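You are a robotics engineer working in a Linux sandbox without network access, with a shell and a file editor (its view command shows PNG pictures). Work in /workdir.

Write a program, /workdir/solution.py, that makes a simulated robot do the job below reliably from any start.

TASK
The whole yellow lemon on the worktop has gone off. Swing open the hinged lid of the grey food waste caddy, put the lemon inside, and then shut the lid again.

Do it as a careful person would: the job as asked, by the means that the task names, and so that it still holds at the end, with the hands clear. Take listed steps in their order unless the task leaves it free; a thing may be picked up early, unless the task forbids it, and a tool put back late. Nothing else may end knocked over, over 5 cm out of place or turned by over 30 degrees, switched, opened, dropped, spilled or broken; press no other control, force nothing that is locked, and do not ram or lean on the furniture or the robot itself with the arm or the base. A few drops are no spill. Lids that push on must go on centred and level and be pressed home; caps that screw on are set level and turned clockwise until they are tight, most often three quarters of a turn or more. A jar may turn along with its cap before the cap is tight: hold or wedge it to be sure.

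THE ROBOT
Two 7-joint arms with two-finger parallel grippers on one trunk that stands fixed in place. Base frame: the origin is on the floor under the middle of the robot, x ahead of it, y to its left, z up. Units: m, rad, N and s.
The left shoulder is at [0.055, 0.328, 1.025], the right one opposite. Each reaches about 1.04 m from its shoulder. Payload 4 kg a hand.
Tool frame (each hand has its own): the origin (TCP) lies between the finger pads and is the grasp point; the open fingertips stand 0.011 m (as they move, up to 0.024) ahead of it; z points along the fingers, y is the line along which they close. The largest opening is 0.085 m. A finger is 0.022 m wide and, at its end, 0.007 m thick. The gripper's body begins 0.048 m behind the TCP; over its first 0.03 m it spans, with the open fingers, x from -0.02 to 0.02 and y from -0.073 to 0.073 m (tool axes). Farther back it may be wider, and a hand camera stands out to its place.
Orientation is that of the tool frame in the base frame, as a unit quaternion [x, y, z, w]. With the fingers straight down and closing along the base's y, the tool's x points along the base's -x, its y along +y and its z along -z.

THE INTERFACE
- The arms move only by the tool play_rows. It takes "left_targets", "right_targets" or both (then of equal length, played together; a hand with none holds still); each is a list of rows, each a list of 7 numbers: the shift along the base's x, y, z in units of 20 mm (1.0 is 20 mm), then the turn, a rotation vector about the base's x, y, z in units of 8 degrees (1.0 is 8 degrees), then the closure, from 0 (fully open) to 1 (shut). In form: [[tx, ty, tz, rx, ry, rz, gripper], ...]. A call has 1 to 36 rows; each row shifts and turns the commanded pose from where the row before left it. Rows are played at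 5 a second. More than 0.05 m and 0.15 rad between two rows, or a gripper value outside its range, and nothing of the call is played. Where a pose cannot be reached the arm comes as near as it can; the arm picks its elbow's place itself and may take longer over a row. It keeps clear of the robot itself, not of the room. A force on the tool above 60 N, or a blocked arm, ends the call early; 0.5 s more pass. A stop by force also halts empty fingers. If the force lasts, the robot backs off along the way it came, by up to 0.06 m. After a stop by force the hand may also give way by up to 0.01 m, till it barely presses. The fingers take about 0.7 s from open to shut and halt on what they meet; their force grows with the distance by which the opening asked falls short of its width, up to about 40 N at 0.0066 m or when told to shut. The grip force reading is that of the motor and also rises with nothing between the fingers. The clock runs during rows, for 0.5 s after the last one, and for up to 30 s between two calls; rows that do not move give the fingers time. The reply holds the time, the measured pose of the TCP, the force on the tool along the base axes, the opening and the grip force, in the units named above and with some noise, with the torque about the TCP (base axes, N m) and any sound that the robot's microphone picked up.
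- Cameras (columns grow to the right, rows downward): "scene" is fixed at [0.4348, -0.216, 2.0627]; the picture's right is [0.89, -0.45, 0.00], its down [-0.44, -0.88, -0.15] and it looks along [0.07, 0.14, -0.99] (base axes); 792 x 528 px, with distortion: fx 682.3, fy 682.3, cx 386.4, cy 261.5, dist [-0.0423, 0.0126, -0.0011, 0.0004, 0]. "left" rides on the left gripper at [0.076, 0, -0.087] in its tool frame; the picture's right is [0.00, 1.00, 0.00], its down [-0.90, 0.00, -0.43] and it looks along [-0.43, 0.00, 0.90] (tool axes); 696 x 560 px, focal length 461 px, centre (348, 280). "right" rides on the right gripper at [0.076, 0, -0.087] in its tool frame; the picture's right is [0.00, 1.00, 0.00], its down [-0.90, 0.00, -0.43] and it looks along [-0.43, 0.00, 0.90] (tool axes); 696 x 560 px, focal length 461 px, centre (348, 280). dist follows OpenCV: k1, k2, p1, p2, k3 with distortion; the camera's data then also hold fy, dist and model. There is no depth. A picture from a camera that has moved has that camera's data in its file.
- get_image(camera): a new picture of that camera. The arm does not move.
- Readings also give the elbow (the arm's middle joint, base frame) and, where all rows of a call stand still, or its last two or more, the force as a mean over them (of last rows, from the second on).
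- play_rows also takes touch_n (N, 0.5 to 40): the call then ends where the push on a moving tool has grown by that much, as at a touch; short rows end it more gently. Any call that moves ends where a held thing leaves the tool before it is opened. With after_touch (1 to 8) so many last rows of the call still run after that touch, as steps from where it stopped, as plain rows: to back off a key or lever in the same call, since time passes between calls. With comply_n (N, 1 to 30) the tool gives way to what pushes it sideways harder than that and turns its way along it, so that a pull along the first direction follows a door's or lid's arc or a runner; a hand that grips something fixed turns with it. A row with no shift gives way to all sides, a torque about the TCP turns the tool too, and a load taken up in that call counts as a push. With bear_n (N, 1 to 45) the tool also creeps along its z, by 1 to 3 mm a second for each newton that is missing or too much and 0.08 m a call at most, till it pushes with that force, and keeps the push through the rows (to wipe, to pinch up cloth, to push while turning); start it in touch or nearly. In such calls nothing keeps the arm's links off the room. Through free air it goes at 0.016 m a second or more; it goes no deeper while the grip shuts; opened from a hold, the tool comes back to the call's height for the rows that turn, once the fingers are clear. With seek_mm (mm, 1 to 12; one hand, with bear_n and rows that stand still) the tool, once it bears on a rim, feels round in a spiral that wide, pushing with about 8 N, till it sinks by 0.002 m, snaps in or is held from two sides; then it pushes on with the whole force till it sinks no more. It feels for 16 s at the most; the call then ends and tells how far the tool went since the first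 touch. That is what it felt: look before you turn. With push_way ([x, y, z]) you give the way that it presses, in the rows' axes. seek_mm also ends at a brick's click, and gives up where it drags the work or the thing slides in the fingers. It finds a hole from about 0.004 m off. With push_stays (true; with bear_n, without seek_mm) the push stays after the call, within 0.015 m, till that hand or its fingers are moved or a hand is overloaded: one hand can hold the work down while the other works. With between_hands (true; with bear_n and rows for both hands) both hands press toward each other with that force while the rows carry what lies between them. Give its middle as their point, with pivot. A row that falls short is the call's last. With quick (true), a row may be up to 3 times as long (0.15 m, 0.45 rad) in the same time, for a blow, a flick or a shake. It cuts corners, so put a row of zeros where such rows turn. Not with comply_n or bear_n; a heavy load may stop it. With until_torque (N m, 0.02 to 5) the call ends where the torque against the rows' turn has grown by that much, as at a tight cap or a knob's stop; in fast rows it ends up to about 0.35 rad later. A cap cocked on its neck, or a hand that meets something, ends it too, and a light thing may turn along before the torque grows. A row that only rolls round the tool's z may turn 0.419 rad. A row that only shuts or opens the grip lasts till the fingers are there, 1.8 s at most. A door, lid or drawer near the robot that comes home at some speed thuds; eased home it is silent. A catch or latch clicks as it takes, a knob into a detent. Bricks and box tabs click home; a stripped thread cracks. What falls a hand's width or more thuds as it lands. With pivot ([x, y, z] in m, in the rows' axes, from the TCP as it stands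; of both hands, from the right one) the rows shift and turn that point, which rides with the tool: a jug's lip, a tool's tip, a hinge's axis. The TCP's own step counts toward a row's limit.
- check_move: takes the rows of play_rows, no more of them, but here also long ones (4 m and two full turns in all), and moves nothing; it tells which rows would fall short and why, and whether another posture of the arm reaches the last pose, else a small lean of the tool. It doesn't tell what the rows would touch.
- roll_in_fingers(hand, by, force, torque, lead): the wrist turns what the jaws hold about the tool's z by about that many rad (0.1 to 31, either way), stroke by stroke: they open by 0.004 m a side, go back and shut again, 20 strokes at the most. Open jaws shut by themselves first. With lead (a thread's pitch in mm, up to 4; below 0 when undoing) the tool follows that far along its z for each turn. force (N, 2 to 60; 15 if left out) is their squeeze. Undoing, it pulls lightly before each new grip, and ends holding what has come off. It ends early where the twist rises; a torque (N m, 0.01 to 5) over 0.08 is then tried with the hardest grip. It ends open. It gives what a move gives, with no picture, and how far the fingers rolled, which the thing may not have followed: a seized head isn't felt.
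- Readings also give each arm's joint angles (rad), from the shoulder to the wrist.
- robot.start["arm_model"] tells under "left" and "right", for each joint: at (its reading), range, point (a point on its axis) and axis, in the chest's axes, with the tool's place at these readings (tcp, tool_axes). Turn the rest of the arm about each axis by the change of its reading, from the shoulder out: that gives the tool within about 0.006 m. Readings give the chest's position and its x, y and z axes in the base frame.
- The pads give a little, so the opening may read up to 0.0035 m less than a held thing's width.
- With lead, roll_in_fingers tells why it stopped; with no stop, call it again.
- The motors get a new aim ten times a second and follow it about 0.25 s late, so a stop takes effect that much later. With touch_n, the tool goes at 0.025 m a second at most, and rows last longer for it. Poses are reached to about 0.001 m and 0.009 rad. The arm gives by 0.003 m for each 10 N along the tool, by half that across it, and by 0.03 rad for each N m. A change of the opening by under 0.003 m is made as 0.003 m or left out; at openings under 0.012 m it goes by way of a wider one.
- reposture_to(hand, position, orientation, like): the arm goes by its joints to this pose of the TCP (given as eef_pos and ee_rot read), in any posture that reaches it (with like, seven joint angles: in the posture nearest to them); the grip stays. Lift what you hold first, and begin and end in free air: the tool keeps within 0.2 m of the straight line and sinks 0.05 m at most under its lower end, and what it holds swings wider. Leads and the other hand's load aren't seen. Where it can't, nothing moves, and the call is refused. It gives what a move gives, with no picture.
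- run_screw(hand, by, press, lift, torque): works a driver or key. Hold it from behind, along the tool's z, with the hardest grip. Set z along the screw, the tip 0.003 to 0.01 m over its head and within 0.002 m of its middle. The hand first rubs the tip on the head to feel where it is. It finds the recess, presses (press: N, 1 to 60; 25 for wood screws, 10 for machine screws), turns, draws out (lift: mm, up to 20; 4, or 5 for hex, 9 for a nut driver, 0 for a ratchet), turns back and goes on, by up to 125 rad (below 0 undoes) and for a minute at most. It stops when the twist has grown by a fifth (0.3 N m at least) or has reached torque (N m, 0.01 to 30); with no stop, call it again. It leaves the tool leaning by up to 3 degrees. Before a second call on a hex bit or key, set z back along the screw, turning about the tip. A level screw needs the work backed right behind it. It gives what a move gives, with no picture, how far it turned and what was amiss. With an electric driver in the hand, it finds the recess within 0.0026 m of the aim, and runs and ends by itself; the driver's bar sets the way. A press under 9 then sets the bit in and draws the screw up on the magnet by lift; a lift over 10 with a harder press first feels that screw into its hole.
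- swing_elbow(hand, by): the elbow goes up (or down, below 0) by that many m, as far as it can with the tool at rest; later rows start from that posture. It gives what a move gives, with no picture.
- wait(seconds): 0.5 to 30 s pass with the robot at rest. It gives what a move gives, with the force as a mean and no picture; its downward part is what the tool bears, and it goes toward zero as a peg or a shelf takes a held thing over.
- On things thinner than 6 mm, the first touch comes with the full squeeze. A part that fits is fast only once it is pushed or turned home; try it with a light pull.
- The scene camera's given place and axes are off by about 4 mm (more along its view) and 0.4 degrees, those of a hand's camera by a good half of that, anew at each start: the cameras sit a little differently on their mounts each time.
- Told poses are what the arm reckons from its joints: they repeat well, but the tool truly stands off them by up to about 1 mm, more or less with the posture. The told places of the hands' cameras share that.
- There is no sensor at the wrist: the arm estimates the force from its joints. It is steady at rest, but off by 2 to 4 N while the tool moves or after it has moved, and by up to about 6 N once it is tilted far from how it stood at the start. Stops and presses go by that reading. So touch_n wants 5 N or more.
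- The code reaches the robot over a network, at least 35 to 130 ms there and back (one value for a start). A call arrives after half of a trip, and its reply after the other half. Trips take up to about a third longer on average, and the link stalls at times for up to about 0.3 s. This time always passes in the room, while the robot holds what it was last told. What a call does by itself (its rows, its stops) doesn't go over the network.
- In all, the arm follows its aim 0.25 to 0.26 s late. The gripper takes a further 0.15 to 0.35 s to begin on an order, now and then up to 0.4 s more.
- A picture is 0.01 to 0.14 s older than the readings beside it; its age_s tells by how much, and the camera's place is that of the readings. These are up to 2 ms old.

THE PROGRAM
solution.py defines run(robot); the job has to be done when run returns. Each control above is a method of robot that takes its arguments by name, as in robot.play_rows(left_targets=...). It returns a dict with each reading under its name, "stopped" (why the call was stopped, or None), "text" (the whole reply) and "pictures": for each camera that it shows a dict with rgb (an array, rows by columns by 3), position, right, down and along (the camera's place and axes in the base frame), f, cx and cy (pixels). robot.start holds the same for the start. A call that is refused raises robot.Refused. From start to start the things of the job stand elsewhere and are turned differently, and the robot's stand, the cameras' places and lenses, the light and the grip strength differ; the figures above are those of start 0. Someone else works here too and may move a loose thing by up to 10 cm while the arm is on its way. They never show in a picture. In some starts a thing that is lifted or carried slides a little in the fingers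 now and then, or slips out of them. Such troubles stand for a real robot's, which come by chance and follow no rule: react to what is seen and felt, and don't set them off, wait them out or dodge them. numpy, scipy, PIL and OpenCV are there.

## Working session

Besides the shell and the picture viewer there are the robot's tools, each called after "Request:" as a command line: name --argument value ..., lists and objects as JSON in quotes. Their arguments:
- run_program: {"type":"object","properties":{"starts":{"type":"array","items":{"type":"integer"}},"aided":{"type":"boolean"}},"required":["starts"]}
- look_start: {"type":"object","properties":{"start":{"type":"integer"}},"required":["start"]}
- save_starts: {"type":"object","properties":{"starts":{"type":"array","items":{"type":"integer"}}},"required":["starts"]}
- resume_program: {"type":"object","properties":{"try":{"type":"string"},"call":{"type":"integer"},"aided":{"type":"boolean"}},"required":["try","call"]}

Start 0 reads:
time_s: 0.0
left_eef_pos: [0.3739, 0.335, 1.1292]
left_ee_rot: [0.001, 1.0, 0.0, 0.001]
left_wrist_force: [0.0, 0.0, 0.0]
left_ft_torque: [0.0, 0.0, 0.0]
left_gripper_width: 0.0853
left_grasp_force: 0.1
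left_joint angles: [-1.899, -0.354, -1.36, 1.567, -0.347, 1.646, -2.615]
left_elbow: [0.099, 0.1829, 1.4169]
right_eef_pos: [0.3738, -0.3359, 1.1291]
right_ee_rot: [0.0, 1.0, 0.0, 0.0]
right_wrist_force: [0.0, 0.0, 0.0]
right_ft_torque: [0.0, 0.0, 0.0]
right_gripper_width: 0.0853
right_grasp_force: 0.0
right_joint angles: [1.82, -0.483, 1.225, 1.621, 0.456, 1.684, 2.56]
right_elbow: [0.116, -0.5119, 1.4001]
chest position: [-0.0, 0.0001, 1.025]
chest axes: [[1.0, 0.0, 0.0], [0.0, 1.0, 0.0], [0.0, 0.0, 1.0]]
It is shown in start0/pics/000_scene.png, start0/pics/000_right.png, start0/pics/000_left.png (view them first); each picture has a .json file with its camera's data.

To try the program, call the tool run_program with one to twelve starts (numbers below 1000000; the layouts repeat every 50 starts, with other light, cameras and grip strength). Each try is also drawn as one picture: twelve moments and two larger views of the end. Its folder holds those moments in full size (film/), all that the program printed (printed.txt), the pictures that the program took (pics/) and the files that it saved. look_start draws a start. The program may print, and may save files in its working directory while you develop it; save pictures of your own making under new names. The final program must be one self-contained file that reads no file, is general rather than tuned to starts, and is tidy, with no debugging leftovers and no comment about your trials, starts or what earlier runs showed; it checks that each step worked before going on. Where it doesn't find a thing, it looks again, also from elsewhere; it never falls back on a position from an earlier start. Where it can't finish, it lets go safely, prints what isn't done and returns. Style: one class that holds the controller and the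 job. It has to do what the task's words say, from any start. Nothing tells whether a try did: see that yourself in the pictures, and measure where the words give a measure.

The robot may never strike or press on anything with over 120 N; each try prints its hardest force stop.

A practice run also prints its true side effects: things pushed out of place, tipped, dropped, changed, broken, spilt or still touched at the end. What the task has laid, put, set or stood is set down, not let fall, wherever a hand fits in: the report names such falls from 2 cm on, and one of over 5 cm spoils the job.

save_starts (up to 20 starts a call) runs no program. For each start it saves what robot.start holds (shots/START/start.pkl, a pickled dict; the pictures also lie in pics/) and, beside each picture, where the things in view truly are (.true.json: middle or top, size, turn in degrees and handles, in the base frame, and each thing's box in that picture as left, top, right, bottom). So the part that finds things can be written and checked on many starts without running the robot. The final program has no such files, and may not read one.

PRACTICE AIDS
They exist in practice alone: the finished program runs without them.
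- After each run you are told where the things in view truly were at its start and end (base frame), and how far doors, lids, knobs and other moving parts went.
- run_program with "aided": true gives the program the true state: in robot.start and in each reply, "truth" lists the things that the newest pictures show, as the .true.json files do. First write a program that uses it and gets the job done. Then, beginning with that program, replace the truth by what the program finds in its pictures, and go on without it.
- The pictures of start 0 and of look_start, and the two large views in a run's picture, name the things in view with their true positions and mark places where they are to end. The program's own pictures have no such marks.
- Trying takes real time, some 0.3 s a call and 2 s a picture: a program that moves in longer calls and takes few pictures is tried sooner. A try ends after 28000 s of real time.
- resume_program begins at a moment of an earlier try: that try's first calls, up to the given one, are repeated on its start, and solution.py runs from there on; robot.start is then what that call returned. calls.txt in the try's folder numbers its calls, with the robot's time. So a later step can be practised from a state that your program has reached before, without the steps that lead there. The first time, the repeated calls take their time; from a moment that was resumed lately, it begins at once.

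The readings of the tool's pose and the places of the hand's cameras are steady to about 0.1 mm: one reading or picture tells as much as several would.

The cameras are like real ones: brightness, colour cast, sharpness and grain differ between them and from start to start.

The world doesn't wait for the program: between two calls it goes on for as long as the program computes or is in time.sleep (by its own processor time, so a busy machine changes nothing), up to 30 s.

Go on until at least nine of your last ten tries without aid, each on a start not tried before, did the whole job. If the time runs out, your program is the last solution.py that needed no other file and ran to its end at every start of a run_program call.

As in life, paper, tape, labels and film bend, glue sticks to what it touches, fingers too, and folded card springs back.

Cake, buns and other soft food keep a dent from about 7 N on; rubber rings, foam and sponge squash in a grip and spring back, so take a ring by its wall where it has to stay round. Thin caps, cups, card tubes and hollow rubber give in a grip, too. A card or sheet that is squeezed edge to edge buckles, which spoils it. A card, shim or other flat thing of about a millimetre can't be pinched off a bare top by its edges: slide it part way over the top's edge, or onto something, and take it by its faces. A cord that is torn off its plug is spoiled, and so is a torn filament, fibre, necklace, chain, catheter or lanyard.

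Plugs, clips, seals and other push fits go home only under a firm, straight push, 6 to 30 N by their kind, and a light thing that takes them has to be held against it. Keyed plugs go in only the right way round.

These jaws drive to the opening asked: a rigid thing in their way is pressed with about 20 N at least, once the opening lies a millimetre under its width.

```bash
cd /workdir && ls -laR . | head -60 && cat start0/pics/*.json; nproc; free -g; python3 -V; pip list 2>/dev/null | head -50
```

```text
.:
total 16
drwxr-xr-x  4 agent agent 4096 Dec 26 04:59 .
drwxr-xr-x 22 root  root  4096 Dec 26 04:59 ..
drwxr-xr-x  2 agent agent 4096 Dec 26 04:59 pics
drwxr-xr-x  3 agent agent 4096 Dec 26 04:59 start0

./pics:
total 8
drwxr-xr-x 2 agent agent 4096 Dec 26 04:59 .
drwxr-xr-x 4 agent agent 4096 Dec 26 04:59 ..

./start0:
total 12
drwxr-xr-x 3 agent agent 4096 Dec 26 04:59 .
drwxr-xr-x 4 agent agent 4096 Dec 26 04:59 ..
drwxr-xr-x 2 agent agent 4096 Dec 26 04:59 pics

./start0/pics:
total 1636
drwxr-xr-x 2 agent agent   4096 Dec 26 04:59 .
drwxr-xr-x 3 agent agent   4096 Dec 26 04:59 ..
-rw-r--r-- 1 agent agent    194 Jan  1  1970 000_left.json
-rw-r--r-- 1 agent agent 417122 Jan  1  1970 000_left.png
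-rw-r--r-- 1 agent agent    195 Jan  1  1970 000_right.json
-rw-r--r-- 1 agent agent 555277 Jan  1  1970 000_right.png
-rw-r--r-- 1 agent agent    277 Jan  1  1970 000_scene.json
-rw-r--r-- 1 agent agent 678630 Jan  1  1970 000_scene.png
{"position": [0.2977, 0.3332, 1.2162], "right": [0.0015, 1.0, 0.0018], "down": [0.9017, -0.0022, 0.4323], "along": [0.4323, 0.001, -0.9017], "f": 460.9, "cx": 348.0, "cy": 280.0, "age_s": 0.127}{"position": [0.2982, -0.3366, 1.2162], "right": [0.001, 1.0, 0.0008], "down": [0.9021, -0.0013, 0.4315], "along": [0.4315, 0.0003, -0.9021], "f": 460.9, "cx": 348.0, "cy": 280.0, "age_s": 0.128}{"position": [0.4348, -0.216, 2.0627], "right": [0.8942, -0.4476, 0.0], "down": [-0.4423, -0.8838, -0.1524], "along": [0.0682, 0.1363, -0.9883], "f": 682.3, "cx": 386.4, "cy": 261.5, "fy": 682.3, "dist": [-0.0423, 0.0126, -0.0011, 0.0004, 0], "model": "radial", "age_s": 0.108}2
               total        used        free      shared  buff/cache   available
Mem:               3           0           3           0           0           3
Swap:              0           0           0
Python 3.13.15
```

View /workdir/start0/pics/000_scene.png

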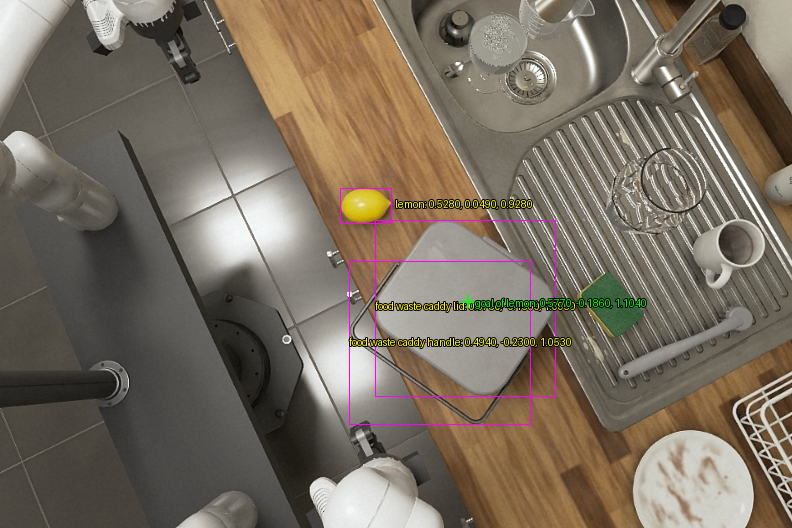

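View /workdir/start0/pics/000_right.png

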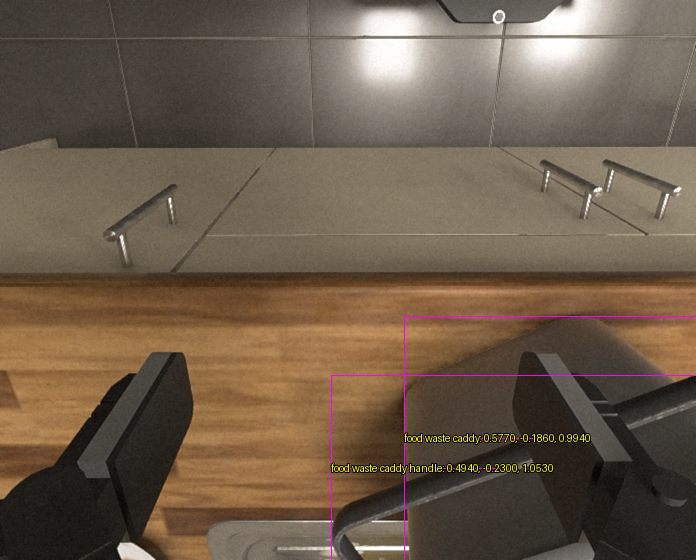

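View /workdir/start0/pics/000_left.png

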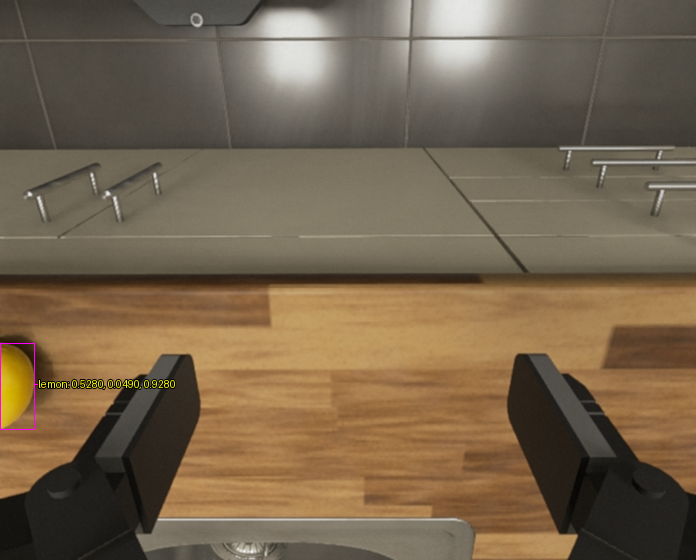

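Request:
save_starts --starts '[0,1,2,3,4,5,6,7,8,9,10,11,12,13,14,15,16,17,18,19]'

```text
shots/0: start.pkl, pics/000_scene.true.json, pics/000_right.true.json, pics/000_left.true.json
shots/1: start.pkl, pics/000_scene.true.json, pics/000_right.true.json, pics/000_left.true.json
shots/2: start.pkl, pics/000_scene.true.json, pics/000_right.true.json, pics/000_left.true.json
shots/3: start.pkl, pics/000_scene.true.json, pics/000_right.true.json, pics/000_left.true.json
shots/4: start.pkl, pics/000_scene.true.json, pics/000_right.true.json, pics/000_left.true.json
shots/5: start.pkl, pics/000_scene.true.json, pics/000_right.true.json, pics/000_left.true.json
shots/6: start.pkl, pics/000_scene.true.json, pics/000_right.true.json, pics/000_left.true.json
shots/7: start.pkl, pics/000_scene.true.json, pics/000_right.true.json, pics/000_left.true.json
shots/8: start.pkl, pics/000_scene.true.json, pics/000_right.true.json, pics/000_left.true.json
shots/9: start.pkl, pics/000_scene.true.json, pics/000_right.true.json, pics/000_left.true.json
shots/10: start.pkl, pics/000_scene.true.json, pics/000_right.true.json, pics/000_left.true.json
shots/11: start.pkl, pics/000_scene.true.json, pics/000_right.true.json, pics/000_left.true.json
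shots/12: start.pkl, pics/000_scene.true.json, pics/000_right.true.json, pics/000_left.true.json
shots/13: start.pkl, pics/000_scene.true.json, pics/000_right.true.json, pics/000_left.true.json
shots/14: start.pkl, pics/000_scene.true.json, pics/000_right.true.json, pics/000_left.true.json
shots/15: start.pkl, pics/000_scene.true.json, pics/000_right.true.json, pics/000_left.true.json
shots/16: start.pkl, pics/000_scene.true.json, pics/000_right.true.json, pics/000_left.true.json
shots/17: start.pkl, pics/000_scene.true.json, pics/000_right.true.json, pics/000_left.true.json
shots/18: start.pkl, pics/000_scene.true.json, pics/000_right.true.json, pics/000_left.true.json
shots/19: start.pkl, pics/000_scene.true.json, pics/000_right.true.json, pics/000_left.true.json
```

Request:
look_start --start 1

```text
time_s: 0.0
left_eef_pos: [0.3739, 0.3354, 1.1295]
left_ee_rot: [0.0, 1.0, 0.0, 0.001]
left_wrist_force: [0.0, 0.0, 0.0]
left_ft_torque: [0.0, 0.0, 0.0]
left_gripper_width: 0.0852
left_grasp_force: 0.0
left_joint angles: [-1.878, -0.304, -1.407, 1.567, -0.3, 1.621, -2.679]
left_elbow: [0.0899, 0.2009, 1.4241]
right_eef_pos: [0.3741, -0.3348, 1.1293]
right_ee_rot: [-0.001, 1.0, 0.0, 0.001]
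right_wrist_force: [0.0, 0.0, 0.0]
right_ft_torque: [0.0, 0.0, 0.0]
right_gripper_width: 0.0852
right_grasp_force: 0.0
right_joint angles: [1.41, -0.127, 1.297, 1.621, 0.124, 1.553, 3.025]
right_elbow: [0.0621, -0.3792, 1.4428]
chest position: [-0.0001, 0.0, 1.0247]
chest axes: [[1.0, 0.0, 0.0], [0.0, 1.0, 0.0], [0.0, 0.0, 1.0]]
pictures: runs/002_start1/pics/000_scene.png, runs/002_start1/pics/000_right.png, runs/002_start1/pics/000_left.png
```

```bash
cd /workdir && ls shots/0 shots/0/pics; cat shots/0/pics/*.true.json; echo; python3 -c "
import pickle
d=pickle.load(open('shots/0/start.pkl','rb'))
for k,v in d.items():
    if k=='pictures':
        for c,p in v.items(): print(c,{a:(b.shape if hasattr(b,'shape') and a=='rgb' else b) for a,b in p.items()})
    else: print(k,repr(v))
"; python3 -c "import cv2,scipy,numpy,PIL;print(cv2.__version__,scipy.__version__,numpy.__version__,PIL.__version__)"; python3 -c "import matplotlib"; python3 -c "import torch"; python3 -c "import sklearn"
```

```text
shots/0:
pics
start.pkl

shots/0/pics:
000_left.json
000_left.png
000_left.true.json
000_right.json
000_right.png
000_right.true.json
000_scene.json
000_scene.png
000_scene.true.json
{"time_s": 0.0, "things": [{"name": "food waste caddy lid", "centre": [0.578, -0.186, 1.095], "handles": [[0.666, -0.139, 1.093]], "moves": "turns", "axis": [0.47, -0.88, 0.0], "pivot": [0.493, -0.231, 1.089], "now": -0.0, "shut_open": [0.0, 108.0]}, {"name": "lemon", "centre": [0.528, 0.049, 0.928], "corners": [[0.571, 0.032, 0.929], [0.54, 0.075, 0.926], [0.492, 0.063, 0.928], [0.511, 0.025, 0.93]], "top_z": 0.957, "box": [0, 343, 34, 429]}, {"name": "food waste caddy", "centre": [0.577, -0.186, 0.994], "size": [0.216, 0.19, 0.188], "yaw": 118.0, "tilt": 0, "foot_top_z": [0.9, 1.088]}, {"name":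 "food waste caddy handle", "centre": [0.494, -0.23, 1.053], "handles": [[0.465, -0.245, 1.051]], "moves": "turns", "axis": [-0.47, 0.88, 0.0], "pivot": [0.577, -0.186, 1.06], "now": -94.0, "shut_open": [-94.0, 94.0]}]}{"time_s": 0.0, "things": [{"name": "food waste caddy lid", "centre": [0.578, -0.186, 1.095], "handles": [[0.666, -0.139, 1.093]], "moves": "turns", "axis": [0.47, -0.88, 0.0], "pivot": [0.493, -0.231, 1.089], "now": -0.0, "shut_open": [0.0, 108.0]}, {"name": "lemon", "centre": [0.528, 0.049, 0.928], "corners": [[0.571, 0.032, 0.929], [0.54, 0.075, 0.926], [0.492, 0.063, 0.928], [0.511, 0.025, 0.93]], "top_z": 0.957}, {"name": "food waste caddy", "centre": [0.577, -0.186, 0.994], "size": [0.216, 0.19, 0.188], "yaw": 118.0, "tilt": 0, "foot_top_z": [0.9, 1.088], "box": [404, 316, 696, 560]}, {"name": "food waste caddy handle", "centre": [0.494, -0.23, 1.053], "handles": [[0.465, -0.245, 1.051]], "moves": "turns", "axis": [-0.47, 0.88, 0.0], "pivot": [0.577, -0.186, 1.06], "now": -94.0, "shut_open": [-94.0, 94.0], "box": [331, 375, 696, 560]}]}{"time_s": 0.0, "things": [{"name": "food waste caddy lid", "centre": [0.578, -0.186, 1.095], "handles": [[0.666, -0.139, 1.093]], "moves": "turns", "axis": [0.47, -0.88, 0.0], "pivot": [0.493, -0.231, 1.089], "now": -0.0, "shut_open": [0.0, 108.0], "box": [375, 220, 555, 396]}, {"name": "lemon", "centre": [0.528, 0.049, 0.928], "corners": [[0.571, 0.032, 0.929], [0.54, 0.075, 0.926], [0.492, 0.063, 0.928], [0.511, 0.025, 0.93]], "top_z": 0.957, "box": [340, 188, 391, 223]}, {"name": "food waste caddy", "centre": [0.577, -0.186, 0.994], "size": [0.216, 0.19, 0.188], "yaw": 118.0, "tilt": 0, "foot_top_z": [0.9, 1.088]}, {"name": "food waste caddy handle", "centre": [0.494, -0.23, 1.053], "handles": [[0.465, -0.245, 1.051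]], "moves": "turns", "axis": [-0.47, 0.88, 0.0], "pivot": [0.577, -0.186, 1.06], "now": -94.0, "shut_open": [-94.0, 94.0], "box": [349, 261, 530, 424]}]}
stopped None
text 'time_s: 0.0\nleft_eef_pos: [0.3739, 0.335, 1.1292]\nleft_ee_rot: [0.001, 1.0, 0.0, 0.001]\nleft_wrist_force: [0.0, 0.0, 0.0]\nleft_ft_torque: [0.0, 0.0, 0.0]\nleft_gripper_width: 0.0853\nleft_grasp_force: 0.1\nleft_joint angles: [-1.899, -0.354, -1.36, 1.567, -0.347, 1.646, -2.615]\nleft_elbow: [0.099, 0.1829, 1.4169]\nright_eef_pos: [0.3738, -0.3359, 1.1291]\nright_ee_rot: [0.0, 1.0, 0.0, 0.0]\nright_wrist_force: [0.0, 0.0, 0.0]\nright_ft_torque: [0.0, 0.0, 0.0]\nright_gripper_width: 0.0853\nright_grasp_force: 0.0\nright_joint angles: [1.82, -0.483, 1.225, 1.621, 0.456, 1.684, 2.56]\nright_elbow: [0.116, -0.5119, 1.4001]\nchest position: [-0.0, 0.0001, 1.025]\nchest axes: [[1.0, 0.0, 0.0], [0.0, 1.0, 0.0], [0.0, 0.0, 1.0]]'
time_s 0.0
left_eef_pos [0.3739, 0.335, 1.1292]
left_ee_rot [0.001, 1.0, 0.0, 0.001]
left_wrist_force [0.0, 0.0, 0.0]
left_ft_torque [0.0, 0.0, 0.0]
left_gripper_width 0.0853
left_grasp_force 0.1
left_joint angles [-1.899, -0.354, -1.36, 1.567, -0.347, 1.646, -2.615]
left_elbow [0.099, 0.1829, 1.4169]
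right_eef_pos [0.3738, -0.3359, 1.1291]
right_ee_rot [0.0, 1.0, 0.0, 0.0]
right_wrist_force [0.0, 0.0, 0.0]
right_ft_torque [0.0, 0.0, 0.0]
right_gripper_width 0.0853
right_grasp_force 0.0
right_joint angles [1.82, -0.483, 1.225, 1.621, 0.456, 1.684, 2.56]
right_elbow [0.116, -0.5119, 1.4001]
chest position [-0.0, 0.0001, 1.025]
chest axes [[1.0, 0.0, 0.0], [0.0, 1.0, 0.0], [0.0, 0.0, 1.0]]
scene {'position': array([ 0.4348, -0.216 ,  2.0627]), 'right': array([ 0.8942, -0.4476,  0.    ]), 'down': array([-0.4423, -0.8838, -0.1524]), 'along': array([ 0.0682,  0.1363, -0.9883]), 'f': 682.3, 'cx': 386.4, 'cy': 261.5, 'fy': 682.3, 'dist': array([-0.0423,  0.0126, -0.0011,  0.0004,  0.    ]), 'model': 'radial', 'age_s': 0.108, 'rgb': (528, 792, 3)}
right {'position': array([ 0.2982, -0.3366,  1.2162]), 'right': array([1.e-03, 1.e+00, 8.e-04]), 'down': array([ 0.9021, -0.0013,  0.4315]), 'along': array([ 4.315e-01,  3.000e-04, -9.021e-01]), 'f': 460.9, 'cx': 348.0, 'cy': 280.0, 'age_s': 0.128, 'rgb': (560, 696, 3)}
left {'position': array([0.2977, 0.3332, 1.2162]), 'right': array([0.0015, 1.    , 0.0018]), 'down': array([ 0.9017, -0.0022,  0.4323]), 'along': array([ 0.4323,  0.001 , -0.9017]), 'f': 460.9, 'cx': 348.0, 'cy': 280.0, 'age_s': 0.127, 'rgb': (560, 696, 3)}
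arm_model {'left': {'at': [-1.89892, -0.35413, -1.35874, 1.568, -0.34767, 1.64497, -2.61415], 'range': [[-3.05433, 3.05433], [-2.19911, 2.19911], [-3.05433, 3.05433], [0.03491, 2.53073], [-3.05433, 3.05433], [-2.04204, 2.04204], [-3.05433, 3.05433]], 'point': [[0.06, 0.33, -0.1284], [0.0549, 0.3283, 0.0], [0.0724, 0.2571, 0.1973], [0.0991, 0.183, 0.3925], [0.2819, 0.2823, 0.4061], [0.3733, 0.3352, 0.4141], [0.3737, 0.3351, 0.2466]], 'axis': [[0.0, 0.0, -1.0], [-0.9466, -0.3223, 0.0], [0.1118, -0.3283, 0.9379], [-0.4948, 0.8002, 0.3391], [0.8621, 0.5011, 0.0756], [-0.5024, 0.8646, -0.0006], [0.0016, 0.0002, -1.0]], 'slides': [False, False, False, False, False, False, False], 'tcp': [0.3739, 0.3351, 0.1046], 'tool_axes': [[-1.0, 0.0009, -0.0016], [0.0009, 1.0, 0.0002], [0.0016, 0.0002, -1.0]]}, 'right': {'at': [1.82003, -0.48293, 1.22452, 1.62106, 0.45588, 1.68407, 2.56057], 'range': [[-3.05433, 3.05433], [-2.19911, 2.19911], [-3.05433, 3.05433], [0.03491, 2.53073], [-3.05433, 3.05433], [-2.04204, 2.04204], [-3.05433, 3.05433]], 'point': [[0.06, -0.33, -0.1284], [0.0652, -0.3287, 0.0], [0.0955, -0.4218, 0.1863], [0.1162, -0.5119, 0.3754], [0.2859, -0.3936, 0.4017], [0.3738, -0.3357, 0.4137], [0.3738, -0.3357, 0.2462]], 'axis': [[0.0, 0.0, 1.0], [-0.9691, -0.2466, 0.0], [-0.1145, 0.45, -0.8856], [-0.5343, 0.7237, 0.4368], [-0.8307, -0.5452, -0.1129], [-0.5486, 0.8361, -0.0007], [-0.0004, 0.0006, 1.0]], 'slides': [False, False, False, False, False, False, False], 'tcp': [0.3738, -0.3358, 0.1042], 'tool_axes': [[-1.0, 0.0004, -0.0004], [0.0004, 1.0, -0.0006], [0.0004, -0.0006, -1.0]]}}
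4.12.0 1.16.1 2.3.5 12.3.0Traceback (most recent call last):
  File "<string>", line 1, in <module>
    import matplotlib
ModuleNotFoundError: No module named 'matplotlib'
Traceback (most recent call last):
  File "<string>", line 1, in <module>
    import torch
ModuleNotFoundError: No module named 'torch'
Traceback (most recent call last):
  File "<string>", line 1, in <module>
    import sklearn
ModuleNotFoundError: No module named 'sklearn'
```

Request:
save_starts --starts '[20,21,22,23,24,25,26,27,28,29]'

```text
shots/20: start.pkl, pics/000_scene.true.json, pics/000_right.true.json, pics/000_left.true.json
shots/21: start.pkl, pics/000_scene.true.json, pics/000_right.true.json, pics/000_left.true.json
shots/22: start.pkl, pics/000_scene.true.json, pics/000_right.true.json, pics/000_left.true.json
shots/23: start.pkl, pics/000_scene.true.json, pics/000_right.true.json, pics/000_left.true.json
shots/24: start.pkl, pics/000_scene.true.json, pics/000_right.true.json, pics/000_left.true.json
shots/25: start.pkl, pics/000_scene.true.json, pics/000_right.true.json, pics/000_left.true.json
shots/26: start.pkl, pics/000_scene.true.json, pics/000_right.true.json, pics/000_left.true.json
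shots/27: start.pkl, pics/000_scene.true.json, pics/000_right.true.json, pics/000_left.true.json
shots/28: start.pkl, pics/000_scene.true.json, pics/000_right.true.json, pics/000_left.true.json
shots/29: start.pkl, pics/000_scene.true.json, pics/000_right.true.json, pics/000_left.true.json
```

```bash
cd /workdir && mkdir -p dev && cat > dev/tab.py <<'E'
import json,pickle,glob,numpy as np,cv2,sys
ss=sorted(int(p.split('/')[1]) for p in glob.glob('shots/*'))
for s in ss:
    t={x['name']:x for x in json.load(open(f'shots/{s}/pics/000_scene.true.json'))['things']}
    d=pickle.load(open(f'shots/{s}/start.pkl','rb'))
    c=t.get('food waste caddy'); l=t.get('food waste caddy lid'); h=t.get('food waste caddy handle'); le=t.get('lemon')
    print(s,[k for k in t if k not in('food waste caddy','food waste caddy lid','food waste caddy handle','lemon')])
    if c: print('  caddy',c['centre'],c['size'],c['yaw'],c['foot_top_z'])
    if l:
        v=np.array(l['handles'][0])-l['pivot']
        print('  lid',l['centre'],'h',l['handles'],'piv',l['pivot'],'dir %.0f len %.3f'%(np.degrees(np.arctan2(v[1],v[0])),np.linalg.norm(v)),l['now'],l['shut_open'])
    if h: print('  handle',h['handles'],h['pivot'],h['axis'],h['now'],h['shut_open'])
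    if le: print('  lemon',le['centre'],le['top_z'], le.get('corners'))
    print('  cam',d['pictures']['scene']['position'],d['pictures']['scene']['f'],d['left_eef_pos'],d['right_eef_pos'])
E
python3 dev/tab.py
cat > dev/mont.py <<'E'
import cv2,numpy as np,sys
def mont(files,out,cols=3,w=660):
    ims=[]
    for f in files:
        im=cv2.imread(f) if isinstance(f,str) else f
        im=cv2.resize(im,(w,int(im.shape[0]*w/im.shape[1])),interpolation=cv2.INTER_AREA)
        if isinstance(f,str): cv2.putText(im,f[-40:],(5,15),0,0.45,(0,255,255),1)
        ims.append(im)
    H=max(i.shape[0] for i in ims)
    ims=[np.pad(i,((0,H-i.shape[0]),(0,0),(0,0))) for i in ims]
    while len(ims)%cols: ims.append(np.zeros_like(ims[0]))
    cv2.imwrite(out,np.vstack([np.hstack(ims[i:i+cols]) for i in range(0,len(ims),cols)]))
if __name__=='__main__':
    mont(sys.argv[4:],sys.argv[1],int(sys.argv[2]),int(sys.argv[3]))
E
python3 dev/mont.py dev/m0.png 3 660 $(for i in 0 1 2 3 4 5 6 7 8; do echo shots/$i/pics/000_scene.png; done)
```

```text
0 []
  caddy [0.577, -0.186, 0.994] [0.216, 0.19, 0.188] 118.0 [0.9, 1.088]
  lid [0.578, -0.186, 1.095] h [[0.666, -0.139, 1.093]] piv [0.493, -0.231, 1.089] dir 28 len 0.196 -0.0 [0.0, 108.0]
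  handle [[0.465, -0.245, 1.051]] [0.577, -0.186, 1.06] [-0.47, 0.88, 0.0] -94.0 [-94.0, 94.0]
  lemon [0.528, 0.049, 0.928] 0.957 [[0.571, 0.032, 0.929], [0.54, 0.075, 0.926], [0.492, 0.063, 0.928], [0.511, 0.025, 0.93]]
  cam [ 0.4348 -0.216   2.0627] 682.3 [0.3739, 0.335, 1.1292] [0.3738, -0.3359, 1.1291]
1 []
  caddy [0.71, -0.32, 0.994] [0.216, 0.19, 0.188] 7.0 [0.9, 1.088]
  lid [0.71, -0.321, 1.095] h [[0.723, -0.42, 1.093]] piv [0.698, -0.226, 1.089] dir -83 len 0.196 -0.0 [0.0, 108.0]
  handle [[0.693, -0.194, 1.051]] [0.71, -0.32, 1.06] [0.99, 0.13, 0.0] -94.0 [-94.0, 94.0]
  lemon [0.617, 0.178, 0.928] 0.957 [[0.655, 0.176, 0.928], [0.625, 0.206, 0.93], [0.57, 0.18, 0.929], [0.613, 0.149, 0.926]]
  cam [ 0.6891 -0.146   2.1363] 632.2 [0.3739, 0.3354, 1.1295] [0.3741, -0.3348, 1.1293]
2 []
  caddy [0.649, 0.058, 0.994] [0.216, 0.19, 0.188] -3.0 [0.9, 1.088]
  lid [0.649, 0.057, 1.095] h [[0.644, -0.043, 1.093]] piv [0.654, 0.153, 1.089] dir -93 len 0.196 -0.0 [0.0, 108.0]
  handle [[0.655, 0.185, 1.051]] [0.649, 0.058, 1.06] [1.0, -0.05, 0.0] -94.0 [-94.0, 94.0]
  lemon [0.606, 0.3, 0.928] 0.957 [[0.653, 0.298, 0.929], [0.61, 0.329, 0.926], [0.568, 0.302, 0.928], [0.598, 0.272, 0.93]]
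  cam [ 0.5204 -0.2937  2.0546] 682.3 [0.3739, 0.335, 1.1296] [0.3738, -0.3355, 1.1294]
3 []
  caddy [0.604, -0.206, 0.994] [0.216, 0.19, 0.188] -65.0 [0.9, 1.088]
  lid [0.603, -0.206, 1.095] h [[0.512, -0.248, 1.093]] piv [0.69, -0.166, 1.089] dir -155 len 0.196 -0.0 [0.0, 108.0]
  handle [[0.719, -0.153, 1.051]] [0.604, -0.206, 1.06] [0.42, -0.91, 0.0] -94.0 [-94.0, 94.0]
  lemon [0.715, 0.252, 0.928] 0.957 [[0.741, 0.265, 0.926], [0.695, 0.285, 0.928], [0.686, 0.246, 0.925], [0.74, 0.213, 0.929]]
  cam [0.5507 0.128  2.1048] 537.7 [0.3736, 0.3355, 1.1292] [0.3736, -0.335, 1.1295]
4 []
  caddy [0.663, -0.243, 0.994] [0.216, 0.19, 0.188] -45.0 [0.9, 1.088]
  lid [0.662, -0.244, 1.095] h [[0.592, -0.314, 1.093]] piv [0.73, -0.176, 1.089] dir -135 len 0.195 -0.0 [0.0, 108.0]
  handle [[0.753, -0.153, 1.051]] [0.663, -0.243, 1.06] [0.71, -0.71, 0.0] -94.0 [-94.0, 94.0]
  lemon [0.725, 0.184, 0.928] 0.957 [[0.749, 0.168, 0.926], [0.744, 0.217, 0.928], [0.703, 0.203, 0.93], [0.702, 0.143, 0.929]]
  cam [0.7518 0.2244 2.0761] 556.1 [0.3737, 0.3352, 1.1294] [0.3739, -0.3356, 1.1294]
5 []
  caddy [0.583, -0.306, 0.994] [0.216, 0.19, 0.188] 31.0 [0.9, 1.088]
  lid [0.584, -0.307, 1.095] h [[0.635, -0.392, 1.093]] piv [0.534, -0.225, 1.089] dir -59 len 0.195 -0.0 [0.0, 108.0]
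  handle [[0.517, -0.198, 1.051]] [0.583, -0.306, 1.06] [0.85, 0.52, 0.0] -94.0 [-94.0, 94.0]
  lemon [0.538, 0.221, 0.928] 0.957 [[0.566, 0.214, 0.93], [0.539, 0.267, 0.929], [0.509, 0.224, 0.926], [0.537, 0.182, 0.928]]
  cam [ 0.7795 -0.0251  2.1038] 682.3 [0.3734, 0.3366, 1.1291] [0.3741, -0.3353, 1.1291]
6 []
  caddy [0.607, -0.362, 0.994] [0.216, 0.19, 0.188] -127.0 [0.9, 1.088]
  lid [0.606, -0.361, 1.095] h [[0.526, -0.301, 1.093]] piv [0.683, -0.419, 1.089] dir 143 len 0.196 -0.0 [0.0, 108.0]
  handle [[0.708, -0.438, 1.051]] [0.607, -0.362, 1.06] [-0.6, -0.8, 0.0] -94.0 [-94.0, 94.0]
  lemon [0.601, 0.109, 0.928] 0.957 [[0.63, 0.11, 0.93], [0.588, 0.153, 0.929], [0.573, 0.103, 0.926], [0.612, 0.072, 0.928]]
  cam [ 0.4539 -0.241   2.1618] 682.3 [0.3741, 0.3354, 1.1298] [0.3734, -0.3356, 1.1292]
7 ['sponge', 'greasy plate']
  caddy [0.424, -0.527, 0.995] [0.216, 0.19, 0.188] 144.0 [0.9, 1.09]
  lid [0.424, -0.526, 1.096] h [[0.483, -0.445, 1.094]] piv [0.367, -0.603, 1.09] dir 54 len 0.196 -0.0 [0.0, 108.0]
  handle [[0.348, -0.629, 1.052]] [0.423, -0.527, 1.061] [-0.81, 0.59, -0.01] -94.0 [-94.0, 94.0]
  lemon [0.669, -0.226, 0.928] 0.957 [[0.671, -0.255, 0.93], [0.713, -0.211, 0.929], [0.662, -0.198, 0.926], [0.632, -0.238, 0.928]]
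  cam [ 0.6619 -0.2747  2.2092] 629.4 [0.3732, 0.335, 1.1293] [0.1637, -0.6556, 1.1295]
8 []
  caddy [0.679, -0.261, 0.994] [0.216, 0.19, 0.188] -70.0 [0.9, 1.088]
  lid [0.678, -0.261, 1.095] h [[0.584, -0.295, 1.093]] piv [0.768, -0.229, 1.089] dir -160 len 0.196 -0.0 [0.0, 108.0]
  handle [[0.798, -0.219, 1.051]] [0.679, -0.261, 1.06] [0.34, -0.94, 0.0] -94.0 [-94.0, 94.0]
  lemon [0.701, 0.103, 0.928] 0.957 [[0.727, 0.09, 0.93], [0.712, 0.148, 0.929], [0.674, 0.112, 0.926], [0.692, 0.065, 0.928]]
  cam [ 0.7322 -0.0825  2.118 ] 642.2 [0.3736, 0.3359, 1.1297] [0.3739, -0.3352, 1.1289]
9 []
  caddy [0.673, -0.41, 0.995] [0.216, 0.19, 0.188] 7.0 [0.9, 1.09]
  lid [0.672, -0.411, 1.096] h [[0.685, -0.511, 1.094]] piv [0.66, -0.316, 1.09] dir -83 len 0.197 -0.0 [0.0, 108.0]
  lemon [0.632, 0.069, 0.928] 0.957 [[0.675, 0.052, 0.929], [0.644, 0.095, 0.926], [0.596, 0.083, 0.928], [0.615, 0.045, 0.93]]
  cam [ 0.5876 -0.1735  2.2653] 533.4 [0.3736, 0.3358, 1.1298] [0.183, -0.6576, 1.1298]
10 []
  caddy [0.618, -0.091, 0.995] [0.216, 0.19, 0.188] -127.0 [0.9, 1.09]
  lid [0.616, -0.091, 1.096] h [[0.536, -0.032, 1.095]] piv [0.693, -0.149, 1.091] dir 143 len 0.196 -0.0 [0.0, 108.0]
  handle [[0.719, -0.167, 1.052]] [0.617, -0.092, 1.061] [-0.6, -0.8, -0.01] -94.0 [-94.0, 94.0]
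  lemon [0.553, 0.35, 0.928] 0.957 [[0.581, 0.354, 0.926], [0.545, 0.388, 0.928], [0.525, 0.346, 0.927], [0.562, 0.305, 0.929]]
  cam [0.7871 0.0136 2.0923] 664.2 [0.3739, 0.3356, 1.1291] [0.3732, -0.3356, 1.1292]
11 []
  caddy [0.569, -0.12, 0.994] [0.216, 0.19, 0.188] -49.0 [0.9, 1.088]
  lid [0.568, -0.121, 1.095] h [[0.493, -0.186, 1.093]] piv [0.641, -0.058, 1.089] dir -139 len 0.196 -0.0 [0.0, 108.0]
  handle [[0.665, -0.037, 1.051]] [0.569, -0.12, 1.06] [0.66, -0.75, 0.0] -94.0 [-94.0, 94.0]
  lemon [0.607, 0.331, 0.928] 0.957 [[0.636, 0.326, 0.926], [0.61, 0.369, 0.928], [0.58, 0.34, 0.93], [0.604, 0.284, 0.929]]
  cam [ 0.3661 -0.0553  2.1259] 597.8 [0.3735, 0.3358, 1.1293] [0.3739, -0.3349, 1.1289]
12 []
  caddy [0.586, -0.249, 0.994] [0.216, 0.19, 0.188] 28.0 [0.9, 1.088]
  lid [0.586, -0.25, 1.095] h [[0.634, -0.338, 1.093]] piv [0.541, -0.166, 1.089] dir -62 len 0.196 -0.0 [0.0, 108.0]
  handle [[0.526, -0.138, 1.051]] [0.586, -0.249, 1.06] [0.88, 0.48, 0.0] -94.0 [-94.0, 94.0]
  lemon [0.492, 0.137, 0.928] 0.957 [[0.521, 0.134, 0.925], [0.48, 0.182, 0.929], [0.463, 0.132, 0.926], [0.501, 0.099, 0.928]]
  cam [ 0.2663 -0.186   2.0892] 682.3 [0.3737, 0.3354, 1.1292] [0.3732, -0.3351, 1.1293]
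13 []
  caddy [0.632, -0.196, 0.994] [0.216, 0.19, 0.188] 138.0 [0.9, 1.088]
  lid [0.633, -0.195, 1.095] h [[0.7, -0.121, 1.093]] piv [0.568, -0.266, 1.089] dir 48 len 0.196 -0.0 [0.0, 108.0]
  handle [[0.547, -0.29, 1.051]] [0.632, -0.196, 1.06] [-0.74, 0.67, 0.0] -94.0 [-94.0, 94.0]
  lemon [0.651, 0.268, 0.928] 0.957 [[0.698, 0.264, 0.929], [0.656, 0.297, 0.926], [0.613, 0.272, 0.928], [0.642, 0.241, 0.93]]
  cam [0.8186 0.1168 2.0552] 530.0 [0.374, 0.3345, 1.1295] [0.3738, -0.3355, 1.1291]
14 []
  caddy [0.557, -0.276, 0.994] [0.216, 0.19, 0.188] -1.0 [0.9, 1.088]
  lid [0.557, -0.277, 1.095] h [[0.556, -0.377, 1.093]] piv [0.558, -0.181, 1.089] dir -91 len 0.196 -0.0 [0.0, 108.0]
  handle [[0.559, -0.149, 1.051]] [0.557, -0.276, 1.06] [1.0, -0.01, 0.0] -94.0 [-94.0, 94.0]
  lemon [0.528, 0.035, 0.928] 0.957 [[0.552, 0.051, 0.926], [0.504, 0.065, 0.928], [0.502, 0.022, 0.93], [0.558, -0.001, 0.929]]
  cam [ 0.7903 -0.0318  2.0437] 682.3 [0.3737, 0.3352, 1.1293] [0.4991, -0.3352, 1.1296]
15 []
  caddy [0.555, -0.264, 0.994] [0.216, 0.19, 0.188] 22.0 [0.9, 1.088]
  lid [0.555, -0.265, 1.095] h [[0.593, -0.357, 1.093]] piv [0.519, -0.176, 1.089] dir -68 len 0.196 -0.0 [0.0, 108.0]
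  handle [[0.507, -0.147, 1.051]] [0.555, -0.264, 1.06] [0.92, 0.38, 0.0] -94.0 [-94.0, 94.0]
  lemon [0.503, 0.32, 0.928] 0.957 [[0.541, 0.328, 0.928], [0.504, 0.349, 0.93], [0.458, 0.31, 0.929], [0.507, 0.292, 0.926]]
  cam [0.7225 0.1402 2.0977] 582.4 [0.3742, 0.3352, 1.1295] [0.3741, -0.3353, 1.1295]
16 []
  caddy [0.654, -0.069, 0.994] [0.216, 0.19, 0.188] 98.0 [0.9, 1.088]
  lid [0.655, -0.069, 1.095] h [[0.754, -0.054, 1.093]] piv [0.56, -0.083, 1.089] dir 9 len 0.196 -0.0 [0.0, 108.0]
  handle [[0.529, -0.088, 1.051]] [0.654, -0.069, 1.06] [-0.15, 0.99, 0.0] -94.0 [-94.0, 94.0]
  lemon [0.683, 0.112, 0.928] 0.957 [[0.726, 0.097, 0.929], [0.695, 0.139, 0.926], [0.646, 0.126, 0.928], [0.666, 0.088, 0.93]]
  cam [0.4403 0.1828 2.0465] 682.3 [0.3737, 0.3362, 1.1293] [0.3734, -0.3352, 1.1291]
17 []
  caddy [0.644, -0.15, 0.994] [0.216, 0.19, 0.188] 78.0 [0.9, 1.088]
  lid [0.645, -0.15, 1.095] h [[0.743, -0.172, 1.093]] piv [0.551, -0.13, 1.089] dir -12 len 0.197 -0.0 [0.0, 108.0]
  handle [[0.52, -0.123, 1.051]] [0.644, -0.15, 1.06] [0.21, 0.98, 0.0] -94.0 [-94.0, 94.0]
  lemon [0.619, 0.309, 0.928] 0.957 [[0.647, 0.303, 0.93], [0.618, 0.355, 0.929], [0.59, 0.311, 0.926], [0.619, 0.27, 0.928]]
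  cam [0.7785 0.0492 2.0904] 659.0 [0.3743, 0.3355, 1.1299] [0.3736, -0.3351, 1.1293]
18 []
  caddy [0.609, -0.197, 0.994] [0.216, 0.19, 0.188] 15.0 [0.9, 1.088]
  lid [0.609, -0.198, 1.095] h [[0.636, -0.294, 1.093]] piv [0.584, -0.105, 1.089] dir -75 len 0.196 -0.0 [0.0, 108.0]
  handle [[0.575, -0.075, 1.051]] [0.609, -0.197, 1.06] [0.96, 0.27, 0.0] -94.0 [-94.0, 94.0]
  lemon [0.714, 0.091, 0.928] 0.957 [[0.74, 0.077, 0.93], [0.726, 0.136, 0.929], [0.687, 0.101, 0.926], [0.704, 0.054, 0.928]]
  cam [ 0.773  -0.2447  2.0071] 544.1 [0.3741, 0.335, 1.1293] [0.3737, -0.3355, 1.129]
19 []
  caddy [0.58, -0.258, 0.994] [0.216, 0.19, 0.188] 16.0 [0.9, 1.088]
  lid [0.58, -0.259, 1.095] h [[0.608, -0.355, 1.093]] piv [0.554, -0.167, 1.089] dir -74 len 0.196 -0.0 [0.0, 108.0]
  handle [[0.545, -0.136, 1.051]] [0.58, -0.258, 1.06] [0.96, 0.28, 0.0] -94.0 [-94.0, 94.0]
  lemon [0.506, 0.17, 0.928] 0.957 [[0.54, 0.201, 0.929], [0.488, 0.193, 0.926], [0.476, 0.145, 0.928], [0.516, 0.142, 0.925]]
  cam [0.5179 0.1215 2.1094] 645.9 [0.3739, 0.3356, 1.1292] [0.3733, -0.3353, 1.1293]
20 []
  caddy [0.653, -0.122, 0.994] [0.216, 0.19, 0.188] 41.0 [0.9, 1.088]
  lid [0.654, -0.123, 1.095] h [[0.719, -0.199, 1.093]] piv [0.591, -0.05, 1.089] dir -49 len 0.196 -0.0 [0.0, 108.0]
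  handle [[0.571, -0.026, 1.051]] [0.653, -0.122, 1.06] [0.76, 0.65, 0.0] -94.0 [-94.0, 94.0]
  lemon [0.574, 0.077, 0.928] 0.957 [[0.603, 0.074, 0.93], [0.566, 0.123, 0.929], [0.545, 0.074, 0.926], [0.58, 0.039, 0.928]]
  cam [ 0.7347 -0.1088  2.0516] 543.1 [0.374, 0.3356, 1.1294] [0.3736, -0.3351, 1.1296]
21 []
  caddy [0.64, -0.154, 0.994] [0.216, 0.19, 0.188] 48.0 [0.9, 1.088]
  lid [0.641, -0.155, 1.095] h [[0.715, -0.222, 1.093]] piv [0.57, -0.09, 1.089] dir -42 len 0.196 -0.0 [0.0, 108.0]
  handle [[0.546, -0.069, 1.051]] [0.64, -0.154, 1.06] [0.67, 0.74, 0.0] -94.0 [-94.0, 94.0]
  lemon [0.689, 0.331, 0.928] 0.957 [[0.731, 0.352, 0.929], [0.678, 0.358, 0.926], [0.654, 0.315, 0.928], [0.695, 0.303, 0.93]]
  cam [0.6851 0.1314 2.1136] 524.3 [0.3736, 0.3356, 1.1297] [0.3732, -0.3353, 1.1295]
22 []
  caddy [0.606, 0.013, 0.994] [0.216, 0.19, 0.188] -109.0 [0.9, 1.088]
  lid [0.605, 0.013, 1.095] h [[0.51, 0.045, 1.093]] piv [0.696, -0.017, 1.089] dir 162 len 0.196 -0.0 [0.0, 108.0]
  lemon [0.537, 0.389, 0.928] 0.957 [[0.583, 0.394, 0.929], [0.536, 0.417, 0.926], [0.498, 0.384, 0.928], [0.533, 0.36, 0.93]]
  cam [ 0.3924 -0.0261  2.1351] 674.2 [0.3739, 0.3359, 1.13] [0.3736, -0.3353, 1.1292]
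23 []
  caddy [0.71, -0.222, 0.994] [0.216, 0.19, 0.188] -65.0 [0.9, 1.088]
  lid [0.709, -0.222, 1.095] h [[0.619, -0.265, 1.093]] piv [0.796, -0.181, 1.089] dir -155 len 0.196 -0.0 [0.0, 108.0]
  lemon [0.737, 0.393, 0.928] 0.957 [[0.769, 0.427, 0.929], [0.718, 0.415, 0.926], [0.71, 0.366, 0.928], [0.752, 0.369, 0.93]]
  cam [0.5775 0.1521 2.1599] 457.9 [0.3738, 0.3352, 1.1293] [0.3738, -0.3361, 1.1295]
24 []
  caddy [0.662, -0.237, 0.994] [0.216, 0.19, 0.188] -39.0 [0.9, 1.088]
  lid [0.661, -0.238, 1.095] h [[0.599, -0.316, 1.093]] piv [0.721, -0.163, 1.089] dir -129 len 0.196 -0.0 [0.0, 108.0]
  handle [[0.741, -0.138, 1.051]] [0.662, -0.237, 1.06] [0.78, -0.62, 0.0] -94.0 [-94.0, 94.0]
  lemon [0.666, 0.405, 0.928] 0.957 [[0.711, 0.397, 0.929], [0.673, 0.433, 0.926], [0.628, 0.413, 0.928], [0.654, 0.379, 0.93]]
  cam [0.8604 0.1041 2.1246] 643.0 [0.3746, 0.336, 1.1299] [0.3737, -0.3349, 1.129]
25 []
  caddy [0.561, -0.266, 0.994] [0.216, 0.19, 0.188] 114.0 [0.9, 1.088]
  lid [0.562, -0.266, 1.095] h [[0.653, -0.225, 1.093]] piv [0.474, -0.305, 1.089] dir 24 len 0.196 -0.0 [0.0, 108.0]
  handle [[0.445, -0.318, 1.051]] [0.561, -0.266, 1.06] [-0.41, 0.91, 0.0] -94.0 [-94.0, 94.0]
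  lemon [0.535, 0.058, 0.928] 0.957 [[0.581, 0.061, 0.929], [0.535, 0.087, 0.926], [0.496, 0.056, 0.928], [0.53, 0.029, 0.93]]
  cam [ 0.3485 -0.0292  2.1153] 583.0 [0.3734, 0.335, 1.1299] [0.3736, -0.335, 1.1293]
26 []
  caddy [0.691, -0.221, 0.995] [0.216, 0.19, 0.188] 94.0 [0.9, 1.09]
  lid [0.691, -0.221, 1.096] h [[0.791, -0.215, 1.096]] piv [0.595, -0.227, 1.089] dir 4 len 0.196 -0.0 [0.0, 108.0]
  handle [[0.564, -0.229, 1.05]] [0.69, -0.221, 1.061] [-0.06, 1.0, 0.0] -94.0 [-94.0, 94.0]
  lemon [0.592, 0.04, 0.928] 0.957 [[0.619, 0.031, 0.93], [0.596, 0.087, 0.929], [0.563, 0.046, 0.926], [0.587, 0.002, 0.928]]
  cam [0.6783 0.1221 2.0891] 682.3 [0.3737, 0.335, 1.1295] [0.3739, -0.3353, 1.1295]
27 []
  caddy [0.648, -0.356, 0.994] [0.216, 0.19, 0.188] 173.0 [0.9, 1.088]
  lid [0.648, -0.355, 1.095] h [[0.66, -0.256, 1.093]] piv [0.637, -0.45, 1.089] dir 83 len 0.195 -0.0 [0.0, 108.0]
  handle [[0.633, -0.482, 1.051]] [0.648, -0.356, 1.06] [-0.99, 0.11, 0.0] -94.0 [-94.0, 94.0]
  lemon [0.706, 0.12, 0.928] 0.957 [[0.73, 0.135, 0.93], [0.672, 0.152, 0.929], [0.684, 0.101, 0.926], [0.733, 0.093, 0.928]]
  cam [0.9176 0.0676 2.0668] 558.7 [0.3739, 0.3353, 1.1297] [0.3738, -0.3349, 1.1292]
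28 []
  caddy [0.666, -0.286, 0.994] [0.216, 0.19, 0.188] 116.0 [0.9, 1.088]
  lid [0.667, -0.286, 1.095] h [[0.757, -0.242, 1.093]] piv [0.58, -0.327, 1.089] dir 26 len 0.196 -0.0 [0.0, 108.0]
  handle [[0.552, -0.341, 1.051]] [0.666, -0.286, 1.06] [-0.43, 0.9, 0.0] -94.0 [-94.0, 94.0]
  lemon [0.64, 0.354, 0.928] 0.957 [[0.669, 0.355, 0.926], [0.636, 0.393, 0.928], [0.611, 0.353, 0.927], [0.644, 0.308, 0.929]]
  cam [ 0.8319 -0.1419  2.1292] 610.4 [0.3741, 0.3351, 1.1293] [0.3735, -0.3353, 1.1291]
29 []
  caddy [0.665, -0.31, 0.994] [0.216, 0.19, 0.188] -112.0 [0.9, 1.088]
  lid [0.664, -0.31, 1.095] h [[0.572, -0.272, 1.093]] piv [0.753, -0.346, 1.089] dir 158 len 0.196 -0.0 [0.0, 108.0]
  handle [[0.782, -0.358, 1.051]] [0.665, -0.31, 1.06] [-0.38, -0.92, 0.0] -94.0 [-94.0, 94.0]
  lemon [0.582, 0.191, 0.928] 0.957 [[0.621, 0.195, 0.928], [0.586, 0.219, 0.93], [0.536, 0.185, 0.929], [0.583, 0.162, 0.926]]
  cam [0.6986 0.0088 2.1421] 667.4 [0.3736, 0.3353, 1.1293] [0.3743, -0.3356, 1.1291]
```

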